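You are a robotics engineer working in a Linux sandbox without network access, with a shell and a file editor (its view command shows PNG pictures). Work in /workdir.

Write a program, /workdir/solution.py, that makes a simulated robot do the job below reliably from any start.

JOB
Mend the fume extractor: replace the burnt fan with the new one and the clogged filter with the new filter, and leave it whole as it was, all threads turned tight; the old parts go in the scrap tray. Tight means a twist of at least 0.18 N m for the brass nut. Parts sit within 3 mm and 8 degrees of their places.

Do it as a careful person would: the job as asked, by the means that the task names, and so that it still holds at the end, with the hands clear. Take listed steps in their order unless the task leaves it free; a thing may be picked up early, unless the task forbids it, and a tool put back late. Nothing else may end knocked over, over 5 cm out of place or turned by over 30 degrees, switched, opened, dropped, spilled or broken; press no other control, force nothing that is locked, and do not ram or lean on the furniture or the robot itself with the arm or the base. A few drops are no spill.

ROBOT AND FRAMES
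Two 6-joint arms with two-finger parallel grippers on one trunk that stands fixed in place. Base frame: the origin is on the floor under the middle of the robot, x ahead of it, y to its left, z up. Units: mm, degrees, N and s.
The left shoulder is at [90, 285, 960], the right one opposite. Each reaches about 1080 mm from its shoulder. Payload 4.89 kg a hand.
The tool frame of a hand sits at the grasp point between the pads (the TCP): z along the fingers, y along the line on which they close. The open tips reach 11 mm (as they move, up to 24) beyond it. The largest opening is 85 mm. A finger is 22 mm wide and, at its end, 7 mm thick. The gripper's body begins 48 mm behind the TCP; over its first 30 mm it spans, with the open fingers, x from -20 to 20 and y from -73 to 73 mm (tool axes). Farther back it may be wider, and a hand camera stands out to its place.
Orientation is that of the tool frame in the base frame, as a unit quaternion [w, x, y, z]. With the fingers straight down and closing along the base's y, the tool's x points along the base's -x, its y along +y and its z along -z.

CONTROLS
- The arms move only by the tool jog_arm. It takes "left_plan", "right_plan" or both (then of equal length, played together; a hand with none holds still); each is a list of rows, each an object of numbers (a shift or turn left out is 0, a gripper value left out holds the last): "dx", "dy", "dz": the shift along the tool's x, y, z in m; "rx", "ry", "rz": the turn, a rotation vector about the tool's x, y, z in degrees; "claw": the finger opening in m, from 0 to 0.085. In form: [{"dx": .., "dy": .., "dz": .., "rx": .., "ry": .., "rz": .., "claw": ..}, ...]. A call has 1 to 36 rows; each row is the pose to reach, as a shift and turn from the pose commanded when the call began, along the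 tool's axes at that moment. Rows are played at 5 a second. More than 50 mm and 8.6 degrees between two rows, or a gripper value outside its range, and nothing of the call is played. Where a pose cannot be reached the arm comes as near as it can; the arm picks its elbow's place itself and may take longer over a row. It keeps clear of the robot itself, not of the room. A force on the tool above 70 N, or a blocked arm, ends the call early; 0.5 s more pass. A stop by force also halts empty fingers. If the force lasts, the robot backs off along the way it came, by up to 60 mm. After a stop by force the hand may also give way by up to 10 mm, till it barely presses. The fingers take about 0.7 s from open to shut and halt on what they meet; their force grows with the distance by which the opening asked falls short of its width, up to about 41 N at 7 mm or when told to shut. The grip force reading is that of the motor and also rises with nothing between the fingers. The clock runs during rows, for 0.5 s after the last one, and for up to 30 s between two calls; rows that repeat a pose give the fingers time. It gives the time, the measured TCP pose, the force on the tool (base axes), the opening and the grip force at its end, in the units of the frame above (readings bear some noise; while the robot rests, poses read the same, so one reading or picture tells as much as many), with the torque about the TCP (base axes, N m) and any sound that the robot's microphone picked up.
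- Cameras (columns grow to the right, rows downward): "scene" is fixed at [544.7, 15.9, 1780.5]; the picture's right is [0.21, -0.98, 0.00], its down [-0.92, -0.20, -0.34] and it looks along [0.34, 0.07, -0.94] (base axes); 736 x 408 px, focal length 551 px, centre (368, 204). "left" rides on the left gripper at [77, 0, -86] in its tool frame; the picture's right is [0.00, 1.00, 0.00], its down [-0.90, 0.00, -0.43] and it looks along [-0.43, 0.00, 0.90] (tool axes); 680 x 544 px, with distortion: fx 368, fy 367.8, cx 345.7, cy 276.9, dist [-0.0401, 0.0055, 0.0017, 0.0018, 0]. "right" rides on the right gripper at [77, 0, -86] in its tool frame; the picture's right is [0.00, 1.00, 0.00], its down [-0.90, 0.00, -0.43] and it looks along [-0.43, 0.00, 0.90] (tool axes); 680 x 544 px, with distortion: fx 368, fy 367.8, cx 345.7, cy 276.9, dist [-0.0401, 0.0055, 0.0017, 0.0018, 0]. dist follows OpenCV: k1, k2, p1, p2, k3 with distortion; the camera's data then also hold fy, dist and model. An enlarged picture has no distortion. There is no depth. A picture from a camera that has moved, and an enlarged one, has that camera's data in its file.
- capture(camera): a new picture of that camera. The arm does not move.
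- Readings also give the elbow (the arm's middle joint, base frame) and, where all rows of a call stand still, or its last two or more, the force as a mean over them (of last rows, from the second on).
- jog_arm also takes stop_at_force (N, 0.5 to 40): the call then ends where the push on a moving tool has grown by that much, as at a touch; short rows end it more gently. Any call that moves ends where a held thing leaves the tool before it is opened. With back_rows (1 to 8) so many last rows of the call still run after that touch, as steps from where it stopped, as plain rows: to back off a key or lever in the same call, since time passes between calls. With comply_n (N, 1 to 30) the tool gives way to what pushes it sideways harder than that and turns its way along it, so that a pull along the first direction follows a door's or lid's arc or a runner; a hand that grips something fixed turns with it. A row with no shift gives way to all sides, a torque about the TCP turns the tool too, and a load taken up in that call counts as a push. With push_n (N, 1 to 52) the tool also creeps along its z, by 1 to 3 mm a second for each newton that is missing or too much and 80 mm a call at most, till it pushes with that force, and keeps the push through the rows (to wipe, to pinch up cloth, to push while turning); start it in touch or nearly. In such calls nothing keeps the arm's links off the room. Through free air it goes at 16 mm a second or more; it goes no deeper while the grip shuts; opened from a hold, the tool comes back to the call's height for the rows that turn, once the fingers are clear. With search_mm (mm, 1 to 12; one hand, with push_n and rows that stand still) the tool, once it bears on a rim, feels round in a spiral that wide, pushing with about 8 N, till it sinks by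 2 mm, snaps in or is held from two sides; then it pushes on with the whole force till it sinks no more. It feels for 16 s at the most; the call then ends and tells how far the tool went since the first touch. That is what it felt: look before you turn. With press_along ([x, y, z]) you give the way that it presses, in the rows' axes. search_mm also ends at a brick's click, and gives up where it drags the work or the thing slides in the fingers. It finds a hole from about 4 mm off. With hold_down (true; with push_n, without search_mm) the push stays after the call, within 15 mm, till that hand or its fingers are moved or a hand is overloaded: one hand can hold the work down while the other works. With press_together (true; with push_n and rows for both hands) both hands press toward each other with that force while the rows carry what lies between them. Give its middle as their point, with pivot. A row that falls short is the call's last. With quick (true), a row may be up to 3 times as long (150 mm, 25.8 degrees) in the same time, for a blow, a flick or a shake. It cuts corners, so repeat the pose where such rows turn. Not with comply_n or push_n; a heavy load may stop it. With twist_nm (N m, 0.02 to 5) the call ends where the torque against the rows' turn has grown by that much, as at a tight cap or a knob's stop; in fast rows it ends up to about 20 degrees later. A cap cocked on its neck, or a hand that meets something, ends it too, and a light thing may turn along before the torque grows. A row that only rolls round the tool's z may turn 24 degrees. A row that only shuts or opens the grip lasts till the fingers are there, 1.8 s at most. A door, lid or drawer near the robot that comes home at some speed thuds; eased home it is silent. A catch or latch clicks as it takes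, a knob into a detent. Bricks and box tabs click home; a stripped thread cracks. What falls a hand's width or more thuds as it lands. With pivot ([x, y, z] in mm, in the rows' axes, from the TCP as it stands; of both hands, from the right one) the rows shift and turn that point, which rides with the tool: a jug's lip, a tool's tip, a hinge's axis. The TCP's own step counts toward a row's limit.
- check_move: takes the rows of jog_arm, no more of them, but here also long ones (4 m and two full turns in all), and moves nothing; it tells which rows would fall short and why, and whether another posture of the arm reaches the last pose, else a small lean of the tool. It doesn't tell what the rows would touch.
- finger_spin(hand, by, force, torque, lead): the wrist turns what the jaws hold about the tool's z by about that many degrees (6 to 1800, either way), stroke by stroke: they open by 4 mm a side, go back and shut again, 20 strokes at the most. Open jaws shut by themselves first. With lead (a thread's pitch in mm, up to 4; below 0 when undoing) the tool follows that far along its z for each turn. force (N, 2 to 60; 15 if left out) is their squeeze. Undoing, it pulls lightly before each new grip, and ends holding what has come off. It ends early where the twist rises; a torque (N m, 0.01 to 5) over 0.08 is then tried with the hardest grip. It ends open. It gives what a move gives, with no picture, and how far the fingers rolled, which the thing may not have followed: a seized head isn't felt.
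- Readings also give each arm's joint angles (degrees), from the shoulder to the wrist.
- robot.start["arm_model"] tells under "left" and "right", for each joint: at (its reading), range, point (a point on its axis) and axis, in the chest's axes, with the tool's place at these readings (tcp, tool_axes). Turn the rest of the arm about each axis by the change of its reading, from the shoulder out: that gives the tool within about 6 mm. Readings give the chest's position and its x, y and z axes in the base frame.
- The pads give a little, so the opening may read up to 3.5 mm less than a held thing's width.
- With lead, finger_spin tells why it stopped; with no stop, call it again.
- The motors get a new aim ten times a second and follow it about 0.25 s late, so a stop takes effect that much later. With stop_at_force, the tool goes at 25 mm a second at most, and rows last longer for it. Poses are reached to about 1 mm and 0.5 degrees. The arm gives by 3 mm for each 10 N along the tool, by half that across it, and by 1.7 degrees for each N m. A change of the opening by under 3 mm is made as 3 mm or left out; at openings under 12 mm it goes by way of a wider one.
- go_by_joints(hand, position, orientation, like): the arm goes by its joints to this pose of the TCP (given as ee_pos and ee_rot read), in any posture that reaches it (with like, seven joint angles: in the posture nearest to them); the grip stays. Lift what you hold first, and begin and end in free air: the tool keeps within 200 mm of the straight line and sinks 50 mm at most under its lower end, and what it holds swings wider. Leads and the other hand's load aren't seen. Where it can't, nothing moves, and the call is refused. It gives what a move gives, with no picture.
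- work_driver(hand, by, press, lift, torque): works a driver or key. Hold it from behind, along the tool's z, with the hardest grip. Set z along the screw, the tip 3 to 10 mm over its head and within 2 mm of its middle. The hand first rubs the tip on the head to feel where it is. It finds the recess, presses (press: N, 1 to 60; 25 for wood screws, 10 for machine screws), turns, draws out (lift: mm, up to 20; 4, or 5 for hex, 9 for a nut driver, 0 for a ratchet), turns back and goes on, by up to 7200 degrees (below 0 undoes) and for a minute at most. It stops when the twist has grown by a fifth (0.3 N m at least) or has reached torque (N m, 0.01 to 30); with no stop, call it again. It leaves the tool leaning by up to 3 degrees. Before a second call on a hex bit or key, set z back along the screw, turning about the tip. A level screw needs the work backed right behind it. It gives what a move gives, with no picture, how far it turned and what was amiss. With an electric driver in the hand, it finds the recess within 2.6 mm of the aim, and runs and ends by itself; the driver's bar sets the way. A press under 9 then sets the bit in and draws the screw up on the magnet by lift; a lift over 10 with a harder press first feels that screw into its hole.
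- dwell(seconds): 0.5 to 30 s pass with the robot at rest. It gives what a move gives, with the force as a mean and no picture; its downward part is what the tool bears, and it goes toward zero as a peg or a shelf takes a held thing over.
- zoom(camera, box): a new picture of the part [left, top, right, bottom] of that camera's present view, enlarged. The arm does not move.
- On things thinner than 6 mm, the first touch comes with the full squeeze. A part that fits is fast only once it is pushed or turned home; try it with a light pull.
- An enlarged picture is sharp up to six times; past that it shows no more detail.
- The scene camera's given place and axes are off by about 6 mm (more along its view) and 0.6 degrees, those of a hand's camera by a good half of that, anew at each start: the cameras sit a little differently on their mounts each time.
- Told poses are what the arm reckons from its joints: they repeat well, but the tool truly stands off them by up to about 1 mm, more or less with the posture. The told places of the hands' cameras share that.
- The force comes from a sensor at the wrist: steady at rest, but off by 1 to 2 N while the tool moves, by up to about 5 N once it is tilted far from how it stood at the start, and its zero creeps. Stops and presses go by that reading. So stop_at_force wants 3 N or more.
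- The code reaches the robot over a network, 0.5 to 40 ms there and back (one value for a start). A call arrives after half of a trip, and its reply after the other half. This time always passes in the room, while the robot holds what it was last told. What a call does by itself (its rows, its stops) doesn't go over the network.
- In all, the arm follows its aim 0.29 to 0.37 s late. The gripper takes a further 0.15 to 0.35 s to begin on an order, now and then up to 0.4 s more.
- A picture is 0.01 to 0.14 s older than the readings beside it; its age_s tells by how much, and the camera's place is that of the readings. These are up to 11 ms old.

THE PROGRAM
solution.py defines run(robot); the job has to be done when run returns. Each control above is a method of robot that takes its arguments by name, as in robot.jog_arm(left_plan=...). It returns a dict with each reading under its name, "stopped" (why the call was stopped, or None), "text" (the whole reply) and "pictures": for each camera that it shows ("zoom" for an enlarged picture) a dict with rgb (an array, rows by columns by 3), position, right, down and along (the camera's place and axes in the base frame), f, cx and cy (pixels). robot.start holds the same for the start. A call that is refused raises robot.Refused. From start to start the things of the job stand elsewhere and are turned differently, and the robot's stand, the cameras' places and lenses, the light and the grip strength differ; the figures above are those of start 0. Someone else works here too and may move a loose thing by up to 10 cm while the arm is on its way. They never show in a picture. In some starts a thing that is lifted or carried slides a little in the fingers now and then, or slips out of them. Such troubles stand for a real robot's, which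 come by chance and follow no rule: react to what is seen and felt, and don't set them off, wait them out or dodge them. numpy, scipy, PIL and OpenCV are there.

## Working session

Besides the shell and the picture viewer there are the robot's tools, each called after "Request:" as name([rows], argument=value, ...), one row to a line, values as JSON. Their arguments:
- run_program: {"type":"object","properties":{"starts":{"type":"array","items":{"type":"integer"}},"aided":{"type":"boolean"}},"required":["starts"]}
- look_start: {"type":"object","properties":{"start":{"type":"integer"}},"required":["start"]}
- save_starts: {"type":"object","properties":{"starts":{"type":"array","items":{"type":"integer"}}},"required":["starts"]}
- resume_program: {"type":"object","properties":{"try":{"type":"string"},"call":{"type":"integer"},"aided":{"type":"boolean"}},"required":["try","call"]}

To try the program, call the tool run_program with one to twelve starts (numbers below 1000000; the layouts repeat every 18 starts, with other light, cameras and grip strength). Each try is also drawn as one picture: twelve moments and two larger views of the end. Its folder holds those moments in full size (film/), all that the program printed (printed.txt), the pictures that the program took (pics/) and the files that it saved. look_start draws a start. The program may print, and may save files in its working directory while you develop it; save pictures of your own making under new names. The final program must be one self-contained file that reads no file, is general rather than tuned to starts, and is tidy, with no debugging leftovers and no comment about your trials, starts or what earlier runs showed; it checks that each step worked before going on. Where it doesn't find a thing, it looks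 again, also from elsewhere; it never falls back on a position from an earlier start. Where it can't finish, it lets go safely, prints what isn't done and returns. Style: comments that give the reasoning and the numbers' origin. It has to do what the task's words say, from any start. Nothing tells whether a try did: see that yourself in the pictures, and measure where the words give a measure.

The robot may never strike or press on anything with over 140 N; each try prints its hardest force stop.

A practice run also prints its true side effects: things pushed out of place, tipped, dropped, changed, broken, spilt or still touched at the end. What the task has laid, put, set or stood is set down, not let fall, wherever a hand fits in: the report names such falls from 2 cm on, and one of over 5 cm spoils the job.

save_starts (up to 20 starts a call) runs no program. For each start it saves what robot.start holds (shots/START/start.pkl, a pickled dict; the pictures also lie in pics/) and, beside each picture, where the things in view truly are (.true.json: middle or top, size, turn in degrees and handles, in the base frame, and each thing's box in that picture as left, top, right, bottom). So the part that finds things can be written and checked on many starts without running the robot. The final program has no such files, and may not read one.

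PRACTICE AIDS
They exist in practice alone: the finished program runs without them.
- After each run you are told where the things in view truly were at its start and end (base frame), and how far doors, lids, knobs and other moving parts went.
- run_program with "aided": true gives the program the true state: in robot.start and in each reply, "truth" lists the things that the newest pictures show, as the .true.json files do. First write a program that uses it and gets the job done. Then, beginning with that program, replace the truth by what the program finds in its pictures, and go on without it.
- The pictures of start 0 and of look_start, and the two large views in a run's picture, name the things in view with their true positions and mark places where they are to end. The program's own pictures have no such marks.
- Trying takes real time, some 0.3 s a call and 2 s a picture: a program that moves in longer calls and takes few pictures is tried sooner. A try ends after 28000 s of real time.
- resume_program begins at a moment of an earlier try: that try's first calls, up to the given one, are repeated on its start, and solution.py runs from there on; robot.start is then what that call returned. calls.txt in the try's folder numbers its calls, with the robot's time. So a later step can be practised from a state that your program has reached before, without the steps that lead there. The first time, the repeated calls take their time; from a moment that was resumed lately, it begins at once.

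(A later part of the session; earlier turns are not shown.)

```bash
cd /workdir && cat src/50_bench.py
```

```text
# ----------------------------------------------------------------------------
# The bench: where things are, how the hands get about, and how they look.
# ----------------------------------------------------------------------------

class Thing:
    """A thing of the job. Its pose rides with what it rests on: a hand, the case or nothing."""

    def __init__(self, name, shape, seat=None):
        self.name, self.shape = name, shape
        self.seat = None if seat is None else pose(seat)    # its place in the case's frame
        self.parent = self.local = None
        self.lost = True
        self.fell = False

    @property
    def T(self):
        return self.local if self.parent is None else self.parent.T @ self.local

    @T.setter
    def T(self, T):
        self.local = T if self.parent is None else inv(self.parent.T) @ T
        self.lost = False

    def rest_on(self, parent):
        T, self.parent = self.T, parent
        self.T = T


FIRST_GUESS = np.array([750.0, 0, 760])     # a bench top in front of the robot; only to aim the first look
CELL = 4.0                                  # mm, of the map of the mat


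class Bench:
    def __init__(self, robot):
        self.robot = robot
        self.arms = [Arm(robot, side) for side in ("left", "right")]
        self.active = None
        # Seats: the case's top is 18 mm over its middle, and the parts stack up from there.
        self.case = Thing("case", case_shape())
        self.old_fan = Thing("burnt fan", fan_shape("brown", "brown"), 28 * Z)
        self.new_fan = Thing("new fan", fan_shape("blue", "black"), 28 * Z)
        self.duct = Thing("duct", plate_shape(14, "yellow", bore=43.7), 45 * Z)
        self.old_filter = Thing("clogged filter", plate_shape(16, "tan"), 60 * Z)
        self.new_filter = Thing("new filter", plate_shape(16, "white"), 60 * Z)
        self.grille = Thing("grille", plate_shape(10, "teal"), 73 * Z)
        self.nuts = [Thing(name, NutShape(), (x, 0, 85.5))
                     for name, x in (("first nut", STUD_SPAN), ("second nut", -STUD_SPAN))]
        self.tray = Thing("scrap tray", tray_shape())
        self.stack = [self.old_fan, self.duct, self.old_filter, self.grille] + self.nuts
        for thing in self.stack:
            thing.parent, thing.local = self.case, thing.seat
        self.things = [self.case, self.tray, self.new_filter, self.new_fan] + self.stack
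        self.floor = FIRST_GUESS[2]     # the mat's height
        self.mat = self.mat_corner = None
        self.surveyed = False

    def known(self, *but):
        return [t for t in self.things if not t.lost and t not in but and not (t.parent is self.case and self.case.lost)]

    def carrier(self):
        """The arm that holds something, if any."""
        return next((arm for arm in self.arms if arm.held), None)

    # --- Getting about ---

    def gaps(self, points, *but):
        """The least distance of points from each solid that comes near them."""
        gaps = [99.0]
        for thing in self.known(*but):
            local = apply(inv(thing.T), points)
            local = local[norm(local, axis=1) < thing.shape.reach + 40]
            if len(local):
                gaps += thing.shape.gaps(local)
        return np.array(gaps)

    def headroom(self, points):
        """The least height of points over things that are not of the job. Close by the mat
        these stand up to 40 mm high, like batteries, farther off up to 90 mm, like a bottle."""
        inside = np.zeros(len(points)) if self.mat is None else self.inside_mat(points)
        return (points[:, 2] - self.floor - np.select([inside > 0, inside > -45], [28, 40], 90)).min()

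    def clearance(self, arm, poses, opening=None):
        """How near a hand and its load come to anything at these poses."""
        points = np.vstack([hand_points(round(width)) for width in (arm.opening, opening) if width is not None])
        if arm.held:
            half = arm.held.shape.half
            points = np.vstack([points, apply(arm.held.local, box_points(-half, half, 6))])
        cloud = np.vstack([apply(T, points) for T in poses])
        return min(self.gaps(cloud, arm.held).min(), self.headroom(cloud))

    def use(self, arm):
        """One hand works at a time; the other waits out of its way."""
        if self.active not in (None, arm):
            self.withdraw(self.active)
        self.active = arm

    def withdraw(self, arm):
        home = pointing_down(arm.base + (420, np.sign(arm.base[1]) * 40, 140))
        self.travel(arm, home)
        self.active = None

    def travel(self, arm, target, opening=None):
        """Go up, across and down, as low as clears all things by 12 mm: what slips out then falls least."""
        ends = [arm.aim, target]
        short = distance(*ends) < 25 and norm(turn_of(inv(arm.aim) @ target)) < 20
        needed = min(12, self.clearance(arm, ends, opening) - 1) if short else 12
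        low = min(T[2, 3] for T in ends)
        for level in np.arange(low, low + 260, 6):
            A, B = (arm.eased(at_height(T, level)) if T[2, 3] < level else T for T in ends)
            if self.clearance(arm, [A] + arm.between(A, B, 20), opening) >= needed:
                break
        step = 25 if arm.held else 40
        if A is not ends[0]:
            arm.go(A, step=step)
        arm.go(B, step=step, opening=opening)
        if B is not target and not arm.go(target, guard=10):
            arm.go(B)
            raise Setback("something was in the hand's way")

    def carry_low(self, arm, target):
        """Travel to a low target, coming down as soon as the rest of the way is free."""
        way = [at_height(T, target[2, 3] + 12) for T in arm.between(arm.aim, target, 15)]
        blocked = [k for k, T in enumerate(way) if self.clearance(arm, [T]) < 12]
        if blocked and distance(way[blocked[-1]], target) > 50:
            self.travel(arm, way[min(blocked[-1] + 1, len(way) - 1)])
        self.travel(arm, target)

    # --- Looking ---

    def viewpoints(self, arm, point, away, tilts=(0, 12, 24)):
        """The tool poses in reach and above all things from which a hand sees point."""
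        leans = [tilt * np.array([np.cos(a), np.sin(a), 0]) for tilt in tilts
                 for a in np.radians(range(0, 360, 45) if tilt else [0])]
        poses = [arm.viewpoint(point, pose(turn=lean) @ pointing_down((0, 0, 0), yaw), away)
                 for lean in leans for yaw in range(-180, 180, 20)]
        poses = [T for T in poses if arm.reaches(T, 15) and abs(arm.posture(T).roll) < 150]
        return [T for T in poses if self.headroom(apply(T, hand_points(85)[::3])) > 20]

    def look_at(self, point, away, unlike=()):
        """A picture of point from the handiest side that differs from the earlier views unlike."""
        def cost(choice):
            arm, T = choice
            sight = (T @ arm.mount)[:3, 3] - point
            likeness = sum(max(0, 35 - angle(sight, view.T[:3, 3] - point)) for view in unlike)
            return (angle(T[:3, 2], -Z) + 0.08 * abs(arm.posture(T).roll - arm.posture(arm.aim).roll)
                    + 15 * (arm is not self.active) + 2 * likeness)

        # A loaded hand is not sent away; it does the looking itself.
        arms = [self.carrier()] if self.carrier() else self.arms
        choices = [(arm, T) for arm in arms for T in self.viewpoints(arm, point, away)]
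        for arm, T in sorted(choices, key=cost):
            if self.gaps(apply(T, hand_points(85)), arm.held).min() > (50 if arm.held else 20):
                self.use(arm)
                self.travel(arm, T, opening=None if arm.held else 85)
                return arm.look()
        return None

    def overview(self):
        """A picture from the fixed camera, with the hands out of its way."""
        for arm in self.arms:
            if not self.carrier():
                self.withdraw(arm)
        picture = self.robot.capture(camera="scene")["pictures"]["scene"]
        return View(picture, camera_pose(picture), np.eye(4))

    def clear_view(self, thing, T, view):
        return view.past(thing.shape, T, [(t.shape, t.T) for t in self.known(thing, self.tray)])

    def track(self, thing, view, ways=LEVEL):
        """Is the thing still about where it was? If so, its pose is brought up to date."""
        if thing is self.case and self.track_by_top(view):
            return True
        view = self.clear_view(thing, thing.T, view)
        fit = search(thing.shape, scattered(thing.T, 3, 2.5, ways), [view], ways)
        if good(fit) and thing.seat is not None and thing.parent is None:
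            # A loose part may have tipped; then a free fit matches clearly more.
            free = search(thing.shape, scattered(fit.T, 2, 6), [view])
            if free.count > 1.2 * fit.count and angle(free.T[:3, 2], fit.T[:3, 2]) > 3 + thing.shape.slight_tilt:
                return False
        # Few edges are enough to bear out a place that is expected anyway.
        there = good(fit) or fit.share > 0.7 and fit.count > 24 and distance(fit.T, thing.T) < 1.5
        if there:
            thing.T = thing.shape.alike(fit.T, thing.T)
        return there

    def track_by_top(self, view):
        """From close by a plate hides most of the case. So the case is taken to have moved
        with the plate, and the play of the holes is then taken out by what edges of it show."""
        case, plate = self.case, self.top_plate()
        if plate is None:
            return False
        fit = search(plate.shape, scattered(plate.T, 3, 2.5, LEVEL), [self.clear_view(plate, plate.T, view)], LEVEL)
        if not good(fit):
            return False
        T = plate.shape.alike(fit.T, plate.T) @ inv(plate.local)
        fit = refine(case.shape, T, [self.clear_view(case, T, view)], LEVEL)
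        case.T = fit.T if fit.share > 0.55 else T
        return True

    def tray_in_place(self, view):
        """From close by too little of the tray shows to measure it. But its colour
        must show in the place where it was, and not in a band round that."""
        tray = self.tray
        view = view.covering([apply(t.T, t.shape.corners) for t in self.known(tray) if distance(t.T, tray.T) < 150])
        half = tray.shape.half * (1, 1, 0)
        spots = box_points(-half - (30, 30, 0), half + (30, 30, 0), 3) + tray.shape.half * Z
        uv = view.project(apply(tray.T, spots))
        red = pick_pixels(view.colour(tray.shape.colour), uv)
        inside = view.shows(uv) & (box_distance(spots[:, :2], -half[:2], half[:2]) < -5)
        outside = view.covering([apply(tray.T, 1.05 * tray.shape.corners)]).shows(uv)
        return red[inside].sum() > 0.3 * inside.sum() and red[outside].sum() < 0.1 * inside.sum()

    def resting(self, shape, tilt, doubt, rises):
        """Poses of a shape at about a tilt, its underside at any of these heights over the mat."""
        rng = np.random.default_rng(0)
        poses = [pose(turn=rng.normal(tilt, doubt) * X) @ pose(turn=rng.choice([0, 90]) * Z) for _ in range(200)]
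        return np.array([at_height(T, self.floor - shape.underside(T) + rng.choice(rises)) for T in poses])

    def spot(self, thing, view, near, radius, tumbled):
        """Likely fits of a thing in one picture: lying on the mat, or tumbled anywhere."""
        shape = thing.shape
        # What is known to be something else is left out. A tumbled thing may lie on
        # another, so then only those of its own colour are.
        others = [t for t in self.known(thing) if not tumbled or t.shape.colour == shape.colour and t is not self.case]
        bare = view.covering([apply(t.T, t.shape.corners) for t in others])
        if tumbled:
            # It may lean, or lie on the mat, the table, the tray's floor, the case or its plates.
            kinds = [(self.resting(shape, 0, 25, range(-12, 100)), FREE), (self.resting(shape, 60, 20, [0]), FREE)]
            kinds += [(self.resting(shape, tilt, 3, [0, 0, 0, -12, 4, 36, 70, 96]), FREE) for tilt in shape.rests]
        else:
            kinds = [(self.resting(shape, 0, 0, [0]), UPRIGHT)]
            kinds += [(self.resting(shape, 0, 14, [-6]), FREE)] * (thing.seat is not None)
        fits = []
        for poses, ways in kinds:
            seeds = colour_seeds(shape, bare, poses, near, radius + 60 * tumbled, 12000)
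            seeds = seeds[self.inside_mat(seeds[:, :3, 3]) > -70]
            if len(seeds):
                fits.append(search(shape, seeds, [view], ways))
        return [fit for fit in fits if fit.share > 0.5 and fit.count > 35 and fit.colour > 0.4
                and -25 < fit.T[2, 3] - self.floor < 150 and not self.taken(thing, fit.T)]

    def confirm(self, thing, rough):
        """Measure a thing near a rough pose from two sides. Tells whether it is there."""
        shape, views = thing.shape, []
        for _ in range(2):
            view = self.look_at(rough[:3, 3], 150 + shape.reach, unlike=views)
            if view is None:
                return False
            views.append(self.clear_view(thing, rough, view))
        starts = [np.concatenate([scattered(rough, 3, 5), scattered(rough, 12, 10, count=3000)])]
        if thing.seat is None:      # the case and the tray can only stand on the mat
            starts = [np.array([at_height(levelled(T), self.floor + shape.half[2]) for T in starts[0]])]
        elif self.surveyed and len(shape.rests) > 1:
            # From afar a nut or a fan looks much the same whichever way up it has fallen.
            rises = shape.underside(rough) - self.floor + np.arange(-10, 11)
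            starts += [colour_seeds(shape, views[0], self.resting(shape, tilt, 3, rises), rough[:3, 3], 0)
                       for tilt in shape.rests]
        fits = [search(shape, seeds, views, LEVEL if thing.seat is None else FREE) for seeds in starts if len(seeds)]
        if shape.round:     # the same head, with the hub on its other side
            fits += [refine(shape, fit.T @ pose(5.1 * Z, 180 * X), views) for fit in fits if fit.share > 0.5]
        fits = [fit for fit in fits if good(fit) and self.possible(thing, fit.T)]
        if not fits:
            return False
        fit = max(fits, key=lambda fit: fit.count * fit.strength)
        # What lies nearly square does lie square, unless the edges clearly say otherwise.
        askew = wrap(tilt_of(fit.T), 90)
        if 0.1 < abs(askew) < 15:
            square = nudged(fit.T, np.append(np.zeros(3), askew * unit(np.cross(fit.T[:3, 2], Z))))
            square = refine(shape, square, views, UPRIGHT)
            fit = square if square.count > (0.7 if abs(askew) < shape.slight_tilt else 0.92) * fit.count else fit
        thing.T = shape.alike(fit.T, np.eye(4) if thing.local is None else levelled(thing.T))
        return True

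    def possible(self, thing, T):
        """A thing cannot be sunk into the mat or, beside it, into the table 12 mm lower."""
        ground = self.floor - 12 * (self.inside_mat(T[None, :3, 3])[0] < thing.shape.reach)
        return thing.shape.underside(T) > ground - 3 and not self.taken(thing, T)

    def taken(self, thing, T):
        """Is another part of its kind known to be at T?"""
        return any(distance(T, t.T) < 10 for t in self.known(thing) if t.shape.size[0] == thing.shape.size[0])

    def lookouts(self, near):
        """Ever wider looks for something that should be near a point: (view, radius to search)."""
        seen = []
        for _ in range(3):
            seen.append(self.look_at(near, 300, unlike=[view for view in seen if view]))
            yield seen[-1], 200
        yield self.overview(), 600
        for dx, dy in itertools.product((-80, 100), (0, 200, -200, 400, -400)):
            yield self.look_at(np.append(FIRST_GUESS[:2] + (dx, dy), self.floor), 340), 900

    def hunt(self, thing, near=None, first=()):
        """Find a thing that is not where it was, or not yet known; first are pictures at hand."""
        if thing is self.case and self.top()[0] is not thing.shape:
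            return self.find_extractor(thing.T[:3, 3], 2, self.lookouts(thing.T[:3, 3]))
        near = np.append((thing.T[:3, 3] if near is None else near)[:2], self.floor)
        if thing.local is not None:
            thing.rest_on(None)
        thing.lost = True

        def found(fits):
            best = sorted(fits, key=merit, reverse=True)[:2]
            return any(self.confirm(thing, fit.T) for fit in best)

        if found([fit for view in first for fit in self.spot(thing, view, near, 600, False)]):
            return
        for view, radius in self.lookouts(near):
            for tumbled in (False, True)[:1 + (thing.seat is not None)]:
                if view and found(self.spot(thing, view, near, radius, tumbled)):
                    return
        raise GiveUp(f"the {thing.name} is nowhere to be seen")

    def review(self):
        """Check that each loose thing still lies where it did; one picture serves for several."""
        view = None
        for thing in sorted(self.known(), key=lambda thing: thing.T[1, 3]):
            if thing.parent in (None, self.tray) and not (view and self.track(thing, view)):
                view = self.look_at(thing.T[:3, 3], 220 + thing.shape.reach)
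                thing.lost = not (view and self.track(thing, view))

    def top_plate(self):
        plates = [thing for thing in self.things if thing.parent is self.case and thing.shape.two_faced]
        return max(plates, key=lambda thing: thing.seat[2, 3], default=None)

    def top(self):
        """What shows best of the extractor, its topmost plate or else the case, and its place in the case."""
        plate = self.top_plate()
        if plate is None:
            return self.case.shape, np.eye(4)
        nuts = [(nut.shape, (nut.local - plate.seat)[:3, 3]) for nut in self.nuts if nut.parent is self.case]
        return top_shape(plate.shape, nuts), plate.seat

    def find_extractor(self, near, doubt, looks):
        """Find the case by what is on top of it; its height is near's within doubt mm."""
        shape, seat = self.top()

        def spot(view, near, radius):
            rests = np.array([pose((0, 0, near[2] + dz)) for dz in np.linspace(-doubt, doubt, 9)])
            seeds = colour_seeds(shape, view, rests, near, radius, 20000) if view else []
            return search(shape, seeds, [view], UPRIGHT) if len(seeds) else NO_FIT

        near = near + seat[:3, 3]
        for view, radius in looks:
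            far = spot(view, near, radius)
            if far.share > 0.4 and abs(far.T[2, 3] - near[2]) < 2 * doubt + 10:
                close = spot(self.look_at(far.T[:3, 3], 270), far.T[:3, 3], 100)
                if good(close):
                    T = levelled(close.T) @ inv(seat)
                    if self.case.local is not None:
                        T = at_height(shape.alike(T, self.case.T), self.case.T[2, 3])
                    self.case.T = T
                    return
        raise GiveUp("the extractor is nowhere to be seen")

    # --- The first survey ---

    def survey(self):
        """Find the extractor, calibrate both hands' cameras on it, then find the rest."""
        guess = FIRST_GUESS + self.case.shape.half[2] * Z
        self.find_extractor(guess, 40, itertools.chain([(self.overview(), 600)], self.lookouts(guess)))
        for thing in self.stack:
            thing.lost = False
        first, second = sorted(self.arms, key=lambda arm: arm is not self.active)
        self.case.T = self.calibrate(first)
        self.floor = self.case.T[2, 3] - self.case.shape.half[2]
        middle, along = np.append(self.case.T[:2, 3], self.floor), self.case.T[:3, 0]
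        along = along * np.sign(along @ (first.base - second.base))
        views = [self.look_at(middle + offset * along, 320) for offset in (0, 170, 300)]
        second.move_frame(self.case.T[:3, 3] - self.calibrate(second)[:3, 3])
        views += [self.look_at(middle - offset * along, 320) for offset in (50, 260)]
        views = [view for view in views if view]
        self.map_mat(views)
        for thing in (self.tray, self.new_filter, self.new_fan):
            self.hunt(thing, middle, views)
        self.map_mat(views)
        self.surveyed = True

    def calibrate(self, arm):
        """Look at the extractor out of six unlike attitudes. Returns the case's pose by this arm."""
        self.use(arm)
        choices = [T for T in self.viewpoints(arm, self.grille.T[:3, 3], 185)
                   if self.gaps(apply(T, hand_points(85))).min() > 25]
        top, seat = self.top()
        parts = [(top, seat), (self.case.shape, np.eye(4))]
        chosen, sightings = [], []
        for _ in range(3):
            for _ in range(6):
                chosen.append(max(choices, key=lambda T: min(
                    [norm(T[:3, :3] - C[:3, :3]) + 1.5 * norm(T[:3, 2] - C[:3, 2]) for C in chosen]
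                    or [arm.posture(T).roll])))
            for T in sorted(chosen[-6:], key=lambda T: arm.posture(T).roll):
                self.travel(arm, T, opening=85)
                view = arm.look()
                fit = search(top, scattered(self.grille.T, 5, 2, UPRIGHT, 3000), [view], UPRIGHT)
                if good(fit):
                    case = top.alike(fit.T, self.grille.T) @ inv(seat)
                    beside = view.past(self.case.shape, case, [(t.shape, case @ t.seat) for t in self.stack])
                    sightings.append(([view, beside], case))
            if len(sightings) >= 5:
                mount, T, share = solve_mount(arm.mount, parts, sightings)
                if share > 0.6:
                    arm.mount = mount
                    return T
        raise GiveUp(f"the {arm.side} camera's pictures of the extractor do not agree")

    def map_mat(self, views):
        """How far each place round the case lies inside the grey mat."""
        steps = np.arange(-130, 131) * CELL
        self.mat_corner = self.case.T[:2, 3] + steps[0]
        grid = np.stack(np.meshgrid(steps, steps, [0], indexing="ij"), -1)[:, :, 0]
        grid += np.append(self.case.T[:2, 3], self.floor)
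        votes = np.zeros(grid.shape[:2])
        for view in views:
            view = view.covering([apply(t.T, 1.05 * t.shape.corners) for t in self.known()])
            uv = view.project(grid)
            seen = view.shows(uv) & (norm(grid - view.T[:3, 3], axis=-1) < 600)
            votes += seen * (2 * pick_pixels(view.colour("grey"), uv) - 1)
        mat = votes > 0
        for thing in self.known():
            half = thing.shape.half[:2]
            mat |= (votes == 0) & (box_distance(apply(inv(levelled(thing.T)), grid)[..., :2], -half, half) < 40)
        # Closing takes out the lettering and shadows, opening the links to other grey things.
        mat = cv2.morphologyEx(mat.astype(np.uint8), cv2.MORPH_CLOSE, np.ones((3, 3)))
        mat = cv2.morphologyEx(mat, cv2.MORPH_OPEN, np.ones((13, 13)))
        labels = cv2.connectedComponents(mat, connectivity=4)[1]
        mat *= labels == labels[130, 130]
        self.mat = CELL * (cv2.distanceTransform(mat, cv2.DIST_L2, 5) - cv2.distanceTransform(1 - mat, cv2.DIST_L2, 5))

    def inside_mat(self, points):
        """Negative outside it."""
        return pick_pixels(self.mat, ((points[..., :2] - self.mat_corner) / CELL)[..., ::-1])
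```

```bash
cd /workdir && cat src/60_plan.py
```

```text
# ----------------------------------------------------------------------------
# Planning: which hand takes a thing how, and where it puts it.
# Costs are rough: a degree of lean counts 0.5, a stop on the mat 30.
# ----------------------------------------------------------------------------

class Goal(collections.namedtuple("Goal", "parent local cost")):
    """A place for a thing, in the frame of the case, of the tray or (None) of the base."""

    @property
    def T(self):
        return self.local if self.parent is None else self.parent.T @ self.local


Plan = collections.namedtuple("Plan", "cost arm grasp opening")     # grasp: the tool in the thing's frame
Push = collections.namedtuple("Push", "cost arm start shift")
LEANS = [0] + [side * lean for lean in (5, 10, 17, 25, 35, 45, 55) for side in (-1, 1)]
TIP_GAP = 2.2       # mm between the finger tips and what the thing lies on


def way_out(tool):
    """The direction nearest to upward in which open fingers slide off what they straddle."""
    return unit(Z - tool[2, 1] * tool[:3, 1])


class Planner:
    def __init__(self, bench):
        self.bench = bench
        self.mishaps = []       # (arm, tool pose) of those in the present step

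    def rise_to_clear(self, thing, T):
        """How far a thing at T must rise to be free of the studs, or the fan of its pins."""
        top = PIN_TOP if thing in (self.bench.old_fan, self.bench.new_fan) else STUD_TOP
        return top + thing.shape.half[2] - (inv(self.bench.case.T) @ T)[2, 3]

    def grasps(self, thing):
        """Ways to take a thing across its width, as (cost, tool pose), as deep as can be:
        a part that slides a little in the fingers is then still held."""
        shape, T = thing.shape, thing.T
        width = shape.size[1]
        if shape.round and 10 < tilt_of(T) < 170:
            T = T @ pose(turn=np.degrees(np.arctan2(T[2, 1], T[2, 0])) * Z)
        pads = np.vstack([box_points(*box, 999) for box in finger_boxes(width)[::3]])
        axis = np.abs(T[2, :3]).argmax()
        face = T[:3, axis] * np.sign(T[2, axis])
        planes = [(face, face @ T[:3, 3] - min(shape.half[axis], 13)), (Z, self.bench.floor)]
        slides = (0, -15, 15, -30, 30, -44, 44) if shape.two_faced else (0, -3.5, 3.5, -7, 7)
        for turn, lean, slide in itertools.product(shape.turns, LEANS, slides):
            close = (T @ turn)[:3, 1]
            if abs(close[2]) > 0.6:
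                continue
            tool, down = np.eye(4), unit(close[2] * close - Z)
            tool[:3, :3] = np.array([np.cross(close, down), close, down]).T
            tool = shifted(tool @ pose(turn=lean * Y) @ pose(slide * X - tip_of(width) * Z), T[:3, 3])
            depth = min((apply(tool, pads) @ normal - level - TIP_GAP).min() / max(-tool[:3, 2] @ normal, 0.1)
                        for normal, level in planes)
            x, _, z = apply(inv(tool) @ T @ turn, shape.flank).T
            for less in (0, 4, 8):
                bite = np.minimum(11 - np.abs(x), tip_of(width) + depth - less - z).max()     # from the pads' edges
                if bite > 3:
                    yield 0.3 * abs(slide) + 2 * less + 3 * max(6 - bite, 0), tool @ pose((depth - less) * Z)

    def reach_cost(self, arm, tool, rise):
        """Cost of a tool pose, and of rising from it, for the arm; a little lean may make up reach."""
        lean = angle(tool[:3, 2], -Z)
        if lean > 58:
            return np.inf
        stretch, roll = arm.posture(shifted(tool, rise * Z))
        if not 330 < stretch < FULL_STRETCH + 2 or abs(roll) > ROLL_LIMIT - 8:
            return np.inf
        # An attitude in which things keep going wrong is shunned ever more.
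        wrong = sum(other is arm and norm(T[:3, :3] - tool[:3, :3]) < 0.7 for other, T in self.mishaps)
        camera_low = max(-tool[2, 0] - 0.5, 0)      # leaning over 30 degrees to its side
        return (0.5 * lean + 60 * camera_low + 0.1 * max(stretch - 780, 0) + 0.6 * max(stretch - 805, 0)
                + 0.1 * max(abs(roll) - 130, 0) + 4 * wrong * (wrong - 1))

    def room_cost(self, thing, T, tool, opening):
        """Cost of the open hand's nearness to things, at a thing at T and on the way to it."""
        points = apply(tool, hand_points(opening))
        own = min(thing.shape.gaps(apply(inv(T), points)))
        gaps = self.bench.gaps(np.vstack([points + back * way_out(tool) for back in (0, 20, 40)]), thing)
        if min(gaps.min(), own, points[:, 2].min() - self.bench.floor) < 0.8:
            return np.inf
        # The fingers must not shut on anything else, such as the tray's wall.
        if opening and self.bench.gaps(apply(tool, hand_points(round(thing.shape.size[1]))), thing).min() < 0:
            return np.inf
        # Beside the mat stand things of unknown shape.
        height, beside = points[:, 2] - self.bench.floor, -self.bench.inside_mat(points)
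        beside -= np.select([height < 45, height < 95], [0, 45], np.inf)
        return 2 * np.maximum(6 - gaps, 0).sum() + 0.4 * max(beside.max(), 0)

    def best_goal(self, arm, thing, grasp, goals, limit=np.inf):
        """The cheapest goal for a thing so held, as (cost, goal, opening to let go with)."""
        width, options, best = round(thing.shape.size[1]), [], (limit, None, None)
        for goal in goals:
            rise = self.rise_to_clear(thing, goal.T) + 4 if goal.parent is self.bench.case else 20
            turn = norm((goal.T - thing.T)[:3, :3])
            options.append((goal.cost + turn + self.reach_cost(arm, goal.T @ grasp, rise), goal))
        for cost, goal in sorted(options, key=lambda option: option[0]):
            for opening, extra in ((width + 10, 0), (width + 5, 3)):
                if cost + extra < best[0]:
                    total = cost + extra + self.room_cost(thing, goal.T, goal.T @ grasp, opening)
                    best = min(best, (total, goal, opening), key=lambda option: option[0])
        return best

    def best_grasp(self, thing, goals):
        bench, width, options = self.bench, round(thing.shape.size[1]), []
        rise = self.rise_to_clear(thing, thing.T) + 4 if thing.parent is bench.case else 20
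        for (cost, tool), arm in itertools.product(self.grasps(thing), bench.arms):
            cost += self.reach_cost(arm, tool, rise) + 4 * (arm is not bench.active)
            options.append((cost + 0.5 * norm(tool[:3, :3] - arm.aim[:3, :3]), arm, tool))
        best, least = Plan(np.inf, None, None, None), min((goal.cost for goal in goals), default=np.inf)
        for cost, arm, tool in sorted(options, key=lambda option: option[0]):
            if cost + least >= best.cost:
                break
            extra, opening = min((more + self.room_cost(thing, thing.T, tool, width + gap), width + gap)
                                 for gap, more in ((12, 0), (5, 6)))
            grasp = inv(thing.T) @ tool
            if cost + extra + least < best.cost:
                rest, goal, _ = self.best_goal(arm, thing, grasp, goals, best.cost - cost - extra)
                if goal:
                    best = Plan(cost + extra + rest, arm, grasp, opening)
        return best

    def best_push(self, thing):
        """How shut fingers can shove a thing 60 mm into the open, in line with its middle."""
        bench, shape, T = self.bench, thing.shape, thing.T
        body = shape.points[np.argsort(shape.points[:, 0])]
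        body, middle, fingers = apply(T, body), T[:3, 3], hand_points(0)[hand_points(0)[:, 2] > -20]
        now, best = bench.gaps(body, thing).min(), Push(np.inf, None, None, None)
        # What stands on edge is pushed over, best onto its underside. Else a low push is best, as it does not tip.
        on_edge = 70 < tilt_of(T) < 110
        top = body[:, 2].max() - 6
        heights = [top] if on_edge else np.linspace(shape.underside(T) + 3, top, 4)
        for heading in range(0, 360, 15):
            way = apply(pose(turn=heading * Z), X)
            rubbing = min(now, 1) - 1 - min(bench.gaps(body + far * way, thing).min() for far in range(10, 61, 10))
            room = sum(min(bench.gaps(third + 60 * way, thing).min(), 20) for third in np.array_split(body, 3))
            gain = (room - 10 * max(rubbing, 0) - max(10 - bench.inside_mat(body + 60 * way).min(), 0)
                    + on_edge * (300 * abs(way @ T[:3, 2]) - 50 * way @ T[:3, 2]))
            for z, yaw in itertools.product(heights, range(0, 360, 90)):
                cost = 1.5 * max(z - middle[2], 0) + 3 * (yaw % 180 == 0) - gain
                tool = pointing_down(np.append(middle[:2], z + tip_of(0)), heading + yaw)
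                costs = [cost + self.reach_cost(arm, tool, 20) for arm in bench.arms]
                if min(costs) < best.cost:
                    back = next(far for far in itertools.count(9, 3)
                                if min(shape.gaps(apply(inv(T) @ shifted(tool, -far * way), fingers))) > 5)
                    start, shift = shifted(tool, -back * way), 65 * way
                    room = max(self.room_cost(thing, shifted(T, s * shift), shifted(start, s * shift), 0) for s in (0, 0.5, 1))
                    if min(costs) + room < best.cost:
                        best = Push(min(costs) + room, bench.arms[np.argmin(costs)], start, shift)
        return best

    # --- Goals ---

    def seats(self, thing):
        """Its place on the case. Parts that were on it go back the way round they were."""
        turns = thing.shape.turns[:1] if thing in (self.bench.duct, self.bench.grille) else thing.shape.turns
        return [Goal(self.bench.case, thing.seat @ turn, 0) for turn in turns]

    def tray_places(self, thing):
        """Lengthwise in either end of the tray, so that both old parts lie flat side by side."""
        tray, half = self.bench.tray, thing.shape.half
        goals = []
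        for end, margin, turn in itertools.product((-1, 1), (8, 14, 22, 32, 44), thing.shape.turns):
            goal = Goal(tray, pose((end * (100 - half[0] - margin), 0, half[2] - 8)) @ turn, 0.3 * margin)
            if thing.fell:      # it is given a new place
                goal = goal._replace(cost=goal.cost + 0.4 * max(60 - distance(goal.T, thing.T), 0))
            if self.bench.gaps(apply(shifted(goal.T, 6 * Z), box_points(-half, half, 8)), thing).min() > 4:
                goals.append(goal)
        return goals

    def mat_places(self, thing, cost=0.0):
        """Free places on the mat, near by, with room for fingers and in reach of both hands."""
        bench, shape = self.bench, thing.shape
        # What has gone missing may yet be where it was last seen.
        others = [t for t in bench.things if t is not thing]
        steps = np.arange(-405, 406, 15.0)
        spots = apply(bench.case.T, np.stack(np.meshgrid(steps, steps, [-10]), -1).reshape(-1, 3))
        spots = spots[bench.inside_mat(spots) > shape.half[1]]
        goals = []
        for yaw in (0, 90)[:1 + shape.two_faced]:
            turn = pose(turn=(yaw_of(bench.case.T) + yaw) * Z)
            half = shape.half * (1, 1, 0)
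            outline = spots[:, None] + apply(turn, box_points(-half, half, 12))
            edge = bench.inside_mat(outline).min(1)
            gap = np.min([box_distance(apply(inv(t.T), outline), -t.shape.half, t.shape.half).min(1)
                          for t in others], axis=0)
            far = np.array([np.maximum(norm(spots[:, :2] - arm.base[:2], axis=1) - 870, 0) for arm in bench.arms])
            way = norm(spots - thing.T[:3, 3], axis=1)
            costs = 0.03 * way + 0.3 * np.maximum(40 - gap, 0) + 0.3 * np.maximum(35 - edge, 0)
            if shape.round and thing.T[2, 3] > bench.floor + 60:
                # A nut leaves over the case's near end: if it slips, it rolls along the mat, not off the table.
                costs += 0.1 * np.abs(apply(inv(bench.case.T), spots)[:, 1]) + 0.04 * way
            else:
                costs += 0.1 * far.max(0)
            costs[(gap < 15) | (edge < 8)] = np.inf
            # The three best, and for each arm the best that it surely reaches.
            for beyond in (0, 0, 0, *far):
                k = (costs + 10 * beyond).argmin()
                if np.isfinite(costs[k]):
                    spot = at_height(shifted(turn, spots[k]), bench.floor)
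                    goals += [Goal(None, spot @ T @ each, cost + costs[k])
                              for T in self.attitudes(thing) for each in shape.turns]
                    costs[norm(spots - spots[k], axis=1) < 60] = np.inf
        return goals

    def attitudes(self, thing):
        """How a thing may be set on a spot: upright, or on its side if it is upside down, since
        one grip turns it a quarter turn at most. There the pads may touch down 3 mm before it."""
        half = thing.shape.half
        if tilt_of(thing.T) < 135:
            return [pose(half[2] * Z)]
        return [pose((half[1] + 3) * Z, yaw * Z) @ pose(turn=90 * X) for yaw in range(0, 360, 90)]
```

```bash
cd /workdir && cat src/70_job.py
```

```text
# ----------------------------------------------------------------------------
# The job.
# ----------------------------------------------------------------------------

PITCH = 1.0                 # mm, of the M6 studs
TWISTS = 0.3, 0.25, 0.22    # N m, over the 0.18 asked; the lower ones are for pads that slip sooner
NUT_DOWN = 2.5              # mm over its seat; a picture tells a nut's height to about 1.5
IN_HAND = np.array([1, 0.3, 1, 0.1, 1, 0.1])    # flat pads leave two shifts and one turn open
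UP_DOWN = np.array([0.1, 0.1, 1, 1e-3, 1e-3, 1e-3])


class Job:
    def __init__(self, robot):
        self.bench = Bench(robot)
        self.planner = Planner(self.bench)

    # --- What holds ---

    def off_seat(self, thing):
        """How far a part is from its place on the case: sideways, upward, and in degrees."""
        T = thing.shape.alike(inv(self.bench.case.T @ thing.seat) @ thing.T, np.eye(4))
        return norm(T[:2, 3]), T[2, 3], tilt_of(T) if thing in self.bench.nuts else norm(turn_of(T))

    def seated(self, thing):
        """In its place; for a nut, on its stud as far as the thread's start, 6 mm over its seat."""
        aside, above, turned = self.off_seat(thing)
        return aside < 2.5 and -2.5 < above < (9 if thing in self.bench.nuts else 1.8) and turned < 5

    def on_a_stud(self, nut):
        x, y, z = (inv(self.bench.case.T) @ nut.T)[:3, 3]
        return np.hypot(abs(x) - STUD_SPAN, y) < 3 and 80 < z < 96 and tilt_of(nut.T) < 10

    def in_tray(self, thing):
        corners = apply(inv(self.bench.tray.T) @ thing.T, thing.shape.corners)
        return (np.abs(corners[:, :2]) < self.bench.tray.shape.half[:2]).all() and corners[:, 2].min() < -4

    def on_mat(self, thing):
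        corners = apply(thing.T, thing.shape.corners)
        return (abs(corners[:, 2].min() - self.bench.floor) < 3 and tilt_of(thing.T) < 5
                and self.bench.inside_mat(corners).min() > 0 and not self.in_tray(thing))

    # --- Looking before acting ---

    def miss(self, thing):
        thing.lost = True
        raise Setback(f"the {thing.name} is not where it was")

    def expect(self, thing, view, ways=LEVEL):
        if not (view and self.bench.track(thing, view, ways)):
            self.miss(thing)

    def check_place(self, thing, view):
        """Bring a lying thing's pose up to date, and first that of the case if it is on it."""
        if thing.parent is self.bench.case:
            self.expect(self.bench.case, view)
        if thing.parent is self.bench.case and thing in self.bench.nuts:
            x, _, z = thing.local[:3, 3]
            thing.local = pose((np.sign(x) * STUD_SPAN, 0, z))
            self.expect(thing, view, UP_DOWN)
        else:
            self.expect(thing, view)

    def check_from(self, arm, thing):
        """The same with a hand that is at the thing. Leaning far to its camera's side, a hand
        sees too little; then the fingers' opening has to tell."""
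        if angle(thing.T[:3, 3] - (arm.T @ arm.mount)[:3, 3], -Z) < 66:
            self.check_place(thing, arm.look())

    def check_grip(self, arm, view):
        """Measure how the held thing sits in the fingers; it may have slid toward their tips.
        Tells whether it shows well enough for that."""
        thing = arm.held
        # A nut is too small to show its distance, so it is taken to be where it was gripped, sideways.
        ways = np.array([0.08, 0.3, 1, 0.1, 0.2, 1e-3]) if thing.shape.round else IN_HAND
        seeds = np.concatenate([scattered(shifted(thing.local, slid * Z), 1.5, 2, ways, 200) for slid in (0, 4, 8, 12)])
        fit = search(thing.shape, seeds, [view.from_tool()], ways)
        if not good(fit):
            fit = search(thing.shape, scattered(thing.local, thing.shape.reach / 4, 18, IN_HAND, 6000), [view.from_tool()], IN_HAND)
        if good(fit):
            thing.local = thing.shape.alike(fit.T, thing.local)
        return good(fit)

    # --- Taking ---

    def pick(self, thing, goals):
        """Take a thing so that it can reach one of its goals."""
        bench = self.bench
        for _ in range(3):
            plan = self.planner.best_grasp(thing, goals())
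            if plan.arm is None:
                self.shove(thing)
                raise Setback(f"no grip on the {thing.name} was free")
            arm, before = plan.arm, thing.T
            bench.use(arm)
            up = way_out(thing.T @ plan.grasp)
            bench.travel(arm, arm.eased(shifted(thing.T @ plan.grasp, 38 * up)), plan.opening)
            self.check_from(arm, thing)
            if distance(before, thing.T) < 3:
                break
        self.straddle(arm, thing, plan.grasp, up)
        arm.grip(0)
        if not -4.5 < arm.opening - thing.shape.size[1] < 2.5:
            arm.grip(plan.opening + 4)
            thing.lost = True
            raise Setback(f"the fingers shut on something else than the {thing.name}")
        rise = self.planner.rise_to_clear(thing, thing.T) + 6 if thing.parent is bench.case else 15
        arm.hold(thing)
        self.lift(arm, rise)

    def shove(self, thing):
        """Push a thing away from what keeps the fingers from it."""
        _, arm, start, shift = self.planner.best_push(thing)
        if arm:
            self.bench.use(arm)
            self.bench.travel(arm, arm.eased(shifted(start, 45 * Z)), 0)
            thing.lost = True
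            if arm.go(arm.eased(start), step=5, guard=5):
                arm.go(arm.eased(shifted(start, shift)), step=5, guard=5)
                arm.go(shifted(arm.aim, -6 * unit(shift)), step=5)
            arm.go(arm.eased(shifted(arm.aim, 45 * Z)), step=10)

    def straddle(self, arm, thing, grasp, up):
        """Lower the open fingers round a thing, and look once more that it is still there."""
        for heights in ((28, 12, 6, 2), (2,)):
            aim = arm.creep(arm.eased(thing.T @ grasp), up, heights)
            if aim is None or not arm.go(aim, step=5, guard=5):
                thing.lost = True
                raise Setback(f"the fingers touched something beside the {thing.name}")
            self.check_from(arm, thing)
            if distance(arm.T, thing.T @ grasp) < 1.0:
                return

    def lift(self, arm, rise):
        """Straight up, and gently: the case weighs only about 6 N."""
        if not arm.go(arm.eased(shifted(arm.aim, rise * Z)), step=5, guard=6):
            raise Setback(f"the {arm.held.name} catches as it is lifted")
        self.check_grip(arm, arm.look())

    def reach_for_nut(self, nut):
        """Set open fingers round a nut on its stud, their axis on the stud's."""
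        bench = self.bench
        # The tips end 4 mm under the nut's middle: past the head, yet clear of the grille.
        position = nut.T[:3, 3] + (tip_of(26) - 4) * Z
        arm = min(bench.arms, key=lambda arm: max(arm.posture(pointing_down(position + 8 * Z)).stretch, 790)
                  + 3 * (arm is not bench.active))
        bench.use(arm)
        roll = arm.posture(arm.aim).roll
        yaw = arm.posture(pointing_down(position)).roll - np.clip(roll, -150, 150)
        # The hand rises with the nut, up to 4 mm in one go, and must stay in reach.
        tool = shifted(arm.eased(pointing_down(position + 4 * Z, yaw), spare=4), -4 * Z)
        tool = shifted(tool, (position - (tip_of(26) - 7) * Z - apply(tool, (tip_of(26) - 7) * Z)) * (1, 1, 0))
        grasp = inv(nut.T) @ tool
        if distance(arm.T, tool) > 10:
            bench.travel(arm, arm.eased(shifted(tool, 32 * Z)), 38)
            self.check_place(nut, arm.look())
            self.straddle(arm, nut, grasp, Z)
        else:
            arm.go(tool, opening=38)
            self.check_place(nut, arm.look())
            aim = arm.creep(nut.T @ grasp, Z, (5, 2.5))
            if aim is None or not arm.go(aim, step=5, guard=5):
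                raise Setback(f"the fingers touched something beside the {nut.name}")
        return arm

    def unscrew(self, nut):
        """Turn a nut till it comes off; a call of finger_spin makes two or three turns."""
        for _ in range(8):
            arm = self.reach_for_nut(nut)
            in_hand = inv(arm.T) @ nut.T
            text = arm.spin(by=-1800, force=30, lead=-PITCH)
            if "come off" in text and arm.opening > 20:
                arm.hold(nut)
                nut.local = in_hand
                arm.grip(0)
                return self.lift(arm, max(self.planner.rise_to_clear(nut, nut.T), 0) + 5)
            arm.grip(38)
            self.check_place(nut, arm.look())
        raise GiveUp(f"the {nut.name} does not come off")

    # --- Putting ---

    def put(self, arm, goals):
        """Bring the held thing to the best of the goals and let go of it there."""
        thing = arm.held
        _, goal, opening = self.planner.best_goal(arm, thing, inv(thing.local), goals)
        if goal is None:
            raise Setback(f"the {thing.name} cannot be put anywhere as it is held")
        if goal.parent is self.bench.case:
            self.fit_on(arm, goal)
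        else:
            self.set_down(arm, goal)
        self.release(arm, opening, goal.parent)
        if angle(arm.T[:3, 2], -Z) < 30:
            self.check_place(thing, arm.look())
        else:
            thing.lost = True
            self.find_lost()

    def release(self, arm, opening, parent=None):
        arm.let_go().rest_on(parent)
        arm.grip(opening)
        arm.go(arm.eased(shifted(arm.aim, 25 * way_out(arm.aim))), step=10)

    def set_down(self, arm, goal):
        """Lower the held thing till it bears on the mat or the tray's floor."""
        thing = arm.held
        self.bench.carry_low(arm, arm.eased(shifted(goal.T, 30 * Z) @ inv(thing.local)))
        view = arm.look()
        self.check_grip(arm, view)
        if goal.parent and not self.bench.tray_in_place(view):
            self.miss(goal.parent)
        tool = goal.T @ inv(thing.local)
        arm.go(shifted(tool, 26 * Z), step=10)
        touched = not arm.go(shifted(tool, -9 * Z), step=4, guard=4)
        self.check_grip(arm, arm.look())
        if not touched or thing.T[2, 3] > goal.T[2, 3] + 4:
            arm.go(shifted(arm.aim, 25 * Z), step=10)
            raise Setback(f"the {thing.name} did not come to rest where it should")
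        thing.T, thing.fell = shifted(goal.T, (thing.T - goal.T)[:3, 3] * (1, 1, 0)), False

    def fit_on(self, arm, goal):
        """Thread the held part onto its studs or pins; the holes leave about a millimetre.

        One picture shows both the part and the case, so the arm's own errors drop out."""
        thing, bench = arm.held, self.bench
        entry = self.planner.rise_to_clear(thing, goal.T)
        for attempt in range(7):
            bench.travel(arm, arm.eased(shifted(goal.T, (entry + 13) * Z) @ inv(thing.local)))
            view = arm.look()
            if not self.check_grip(arm, view):
                raise Setback(f"the {thing.name} does not show in the fingers")
            self.expect(bench.case, view)
            # After two misses, feel 0.8 mm round the measured place.
            aside = apply(pose(turn=144 * attempt * Z), 0.8 * X) * (attempt > 1)
            aim = arm.creep(arm.eased(shifted(goal.T, entry * Z + aside) @ inv(thing.local)), Z, (9, 6, 3))
            if aim is not None:
                # A nut sinks only as far as the thread's start, 6 mm over its seat.
                depth = entry + (-3 if thing in bench.nuts else 3.5)
                arm.go(shifted(aim, -depth * Z), step=3, guard=9)
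                view = arm.look()
                measured = self.check_grip(arm, view)
                bench.track(bench.case, view)
                if measured and self.seated(thing):
                    return
            self.lift(arm, max(self.planner.rise_to_clear(thing, thing.T), 0) + 6)
        raise Setback(f"the {thing.name} does not go on")

    def tighten(self, nut):
        """Run a nut down and turn it tight. It is tight when it is down and a fresh grip
        meets the full twist again at once: within 15 degrees, the thread's last 0.1 N m."""
        twists, was_stiff = list(TWISTS), False
        for _ in range(12):
            arm = self.reach_for_nut(nut)
            # Pads that slip on a seated nut walk the case, so they turn little more than is left.
            before = self.off_seat(nut)[1]
            by = float(np.clip(360 * before / PITCH + 180, 360, 1800))
            stiff = "torque asked" in arm.spin(by=by, force=15, lead=PITCH, torque=twists[0])
            rolled = abs(arm.reply["fingers rolled"])
            arm.grip(38)
            self.check_place(nut, arm.look())
            above = self.off_seat(nut)[1]
            if stiff and was_stiff and rolled < 15:
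                if above < NUT_DOWN:
                    return
                self.unscrew(nut)
                raise Setback(f"the {nut.name} went stiff before it was down")
            if not stiff and above < NUT_DOWN and before - above < 0.3 * PITCH * rolled / 360:
                twists = twists[1:] or twists
            was_stiff = stiff
        raise GiveUp(f"the {nut.name} does not come tight")

    # --- Mending mishaps ---

    def on_studs(self, thing):
        return self.off_seat(thing)[0] < 4 and self.planner.rise_to_clear(thing, thing.T) > 1

    def unload(self, arm):
        """Set down what the hand holds by feel alone: back on the studs if it is on them,
        else on the mat, or failing that where it was taken from."""
        bench, thing = self.bench, arm.held
        opening = round(thing.shape.size[1]) + 10
        if not self.on_studs(thing):
            goal = self.planner.best_goal(arm, thing, inv(thing.local), self.planner.mat_places(thing))[1]
            bench.travel(arm, arm.eased(shifted(goal.T @ inv(thing.local) if goal else arm.took_at, 50 * Z)))
        arm.go(at_height(arm.aim, bench.floor + 12), step=4, guard=4)
        self.release(arm, opening)
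        thing.lost = True

    def find_lost(self):
        bench = self.bench
        for thing in bench.things:
            if thing.lost:
                bench.hunt(thing)
                if thing.seat is not None and (self.seated(thing) or thing in bench.nuts and self.on_a_stud(thing)):
                    thing.rest_on(bench.case)

    def recover(self, again):
        """After a setback: empty the hand and find what is missing. When it comes again,
        something else may have been moved into the way, so all things are looked at."""
        bench, arm = self.bench, self.bench.active
        if arm and arm.held:
            if not self.on_studs(arm.held) and (bench.case.lost or bench.tray.lost):
                self.find_lost()
                if not again:
                    return      # only the goal had moved; the load is carried on to it
            self.unload(arm)
        elif arm:
            if arm.opening < 15:
                arm.grip(20)
            arm.go(arm.eased(shifted(arm.aim, 25 * way_out(arm.aim))), step=10)
        if bench.surveyed:
            self.find_lost()
            if again:
                bench.review()
                self.find_lost()

    def insist(self, step):
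        """Do a step, and after each setback mend what went wrong and do it again."""
        self.planner.mishaps.clear()
        for attempt in range(12):
            try:
                if attempt:
                    self.recover(again=attempt > 1)
                return step()
            except (Setback, self.bench.robot.Refused) as setback:
                print(f"Trying again: {setback}.")
                self.planner.mishaps += [(arm, arm.aim) for arm in self.bench.arms if arm is self.bench.active]
        raise GiveUp("it went wrong twelve times")

    def abandon(self):
        """Leave the work with empty hands, as far as the arms still obey."""
        bench = self.bench
        with contextlib.suppress(Setback, bench.robot.Refused):
            if bench.carrier():
                self.unload(bench.carrier())
            self.clear_hands()

    # --- The steps. Each can be repeated, and does only what is still to do. ---

    def bring(self, thing, goals):
        """Carry a thing to one of its goals, or to the mat where one grip cannot do it."""
        def either():
            return goals(thing) + self.planner.mat_places(thing, cost=30)

        if not self.bench.carrier():
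            if thing in self.bench.nuts and self.on_a_stud(thing):
                self.unscrew(thing)
            else:
                self.pick(thing, either)
        self.put(self.bench.carrier(), either())

    def move_until(self, done, thing, goals):
        for _ in range(4):
            if done(thing):
                return
            self.bring(thing, goals)
        raise Setback(f"the {thing.name} is not there yet")

    def park(self, thing):
        self.move_until(self.on_mat, thing, self.planner.mat_places)

    def scrap(self, thing):
        """A part that fell into the tray is set down properly, if the fingers can get round it."""
        places = self.planner.tray_places
        if thing.fell and self.in_tray(thing) and self.planner.best_grasp(thing, places(thing)).arm:
            self.bring(thing, places)
        self.move_until(self.in_tray, thing, places)

    def fit(self, thing):
        self.move_until(self.seated, thing, self.planner.seats)

    def screw_on(self, nut):
        self.fit(nut)
        self.tighten(nut)

    def check_scrap(self):
        """Someone may have moved the tray or what is in it since."""
        bench = self.bench
        for thing in (bench.old_filter, bench.old_fan):
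            self.scrap(thing)
        view = bench.look_at(bench.tray.T[:3, 3], 280)
        for thing in (bench.tray, bench.old_filter, bench.old_fan):
            self.expect(thing, view)
            if thing is not bench.tray and not self.in_tray(thing):
                raise Setback(f"the {thing.name} is out of the tray")

    def clear_hands(self):
        for arm in self.bench.arms:
            self.bench.withdraw(arm)

    def steps(self):
        """Take the stack apart from the top, and build it up again as the poster shows it."""
        bench = self.bench
        first, second = bench.nuts
        moves = [("take off", self.park, first), ("take off", self.park, second),
                 ("take off", self.park, bench.grille), ("scrap", self.scrap, bench.old_filter),
                 ("take off", self.park, bench.duct), ("scrap", self.scrap, bench.old_fan),
                 ("put on", self.fit, bench.new_fan), ("put on", self.fit, bench.duct),
                 ("put on", self.fit, bench.new_filter), ("put on", self.fit, bench.grille),
                 ("screw on", self.screw_on, first), ("screw on", self.screw_on, second)]
        return [("find the parts", bench.survey),
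                *((f"{verb} the {thing.name}", functools.partial(move, thing)) for verb, move, thing in moves),
                ("check the scrap tray", self.check_scrap), ("clear the hands", self.clear_hands)]


def run(robot):
    job = Job(robot)
    steps = job.steps()
    for k, (_, step) in enumerate(steps):
        try:
            job.insist(step)
        except GiveUp as reason:
            job.abandon()
            print(f"Stopped, since {reason}. Not done: {', '.join(name for name, _ in steps[k:])}.")
            return
    print("The extractor is mended.")
```

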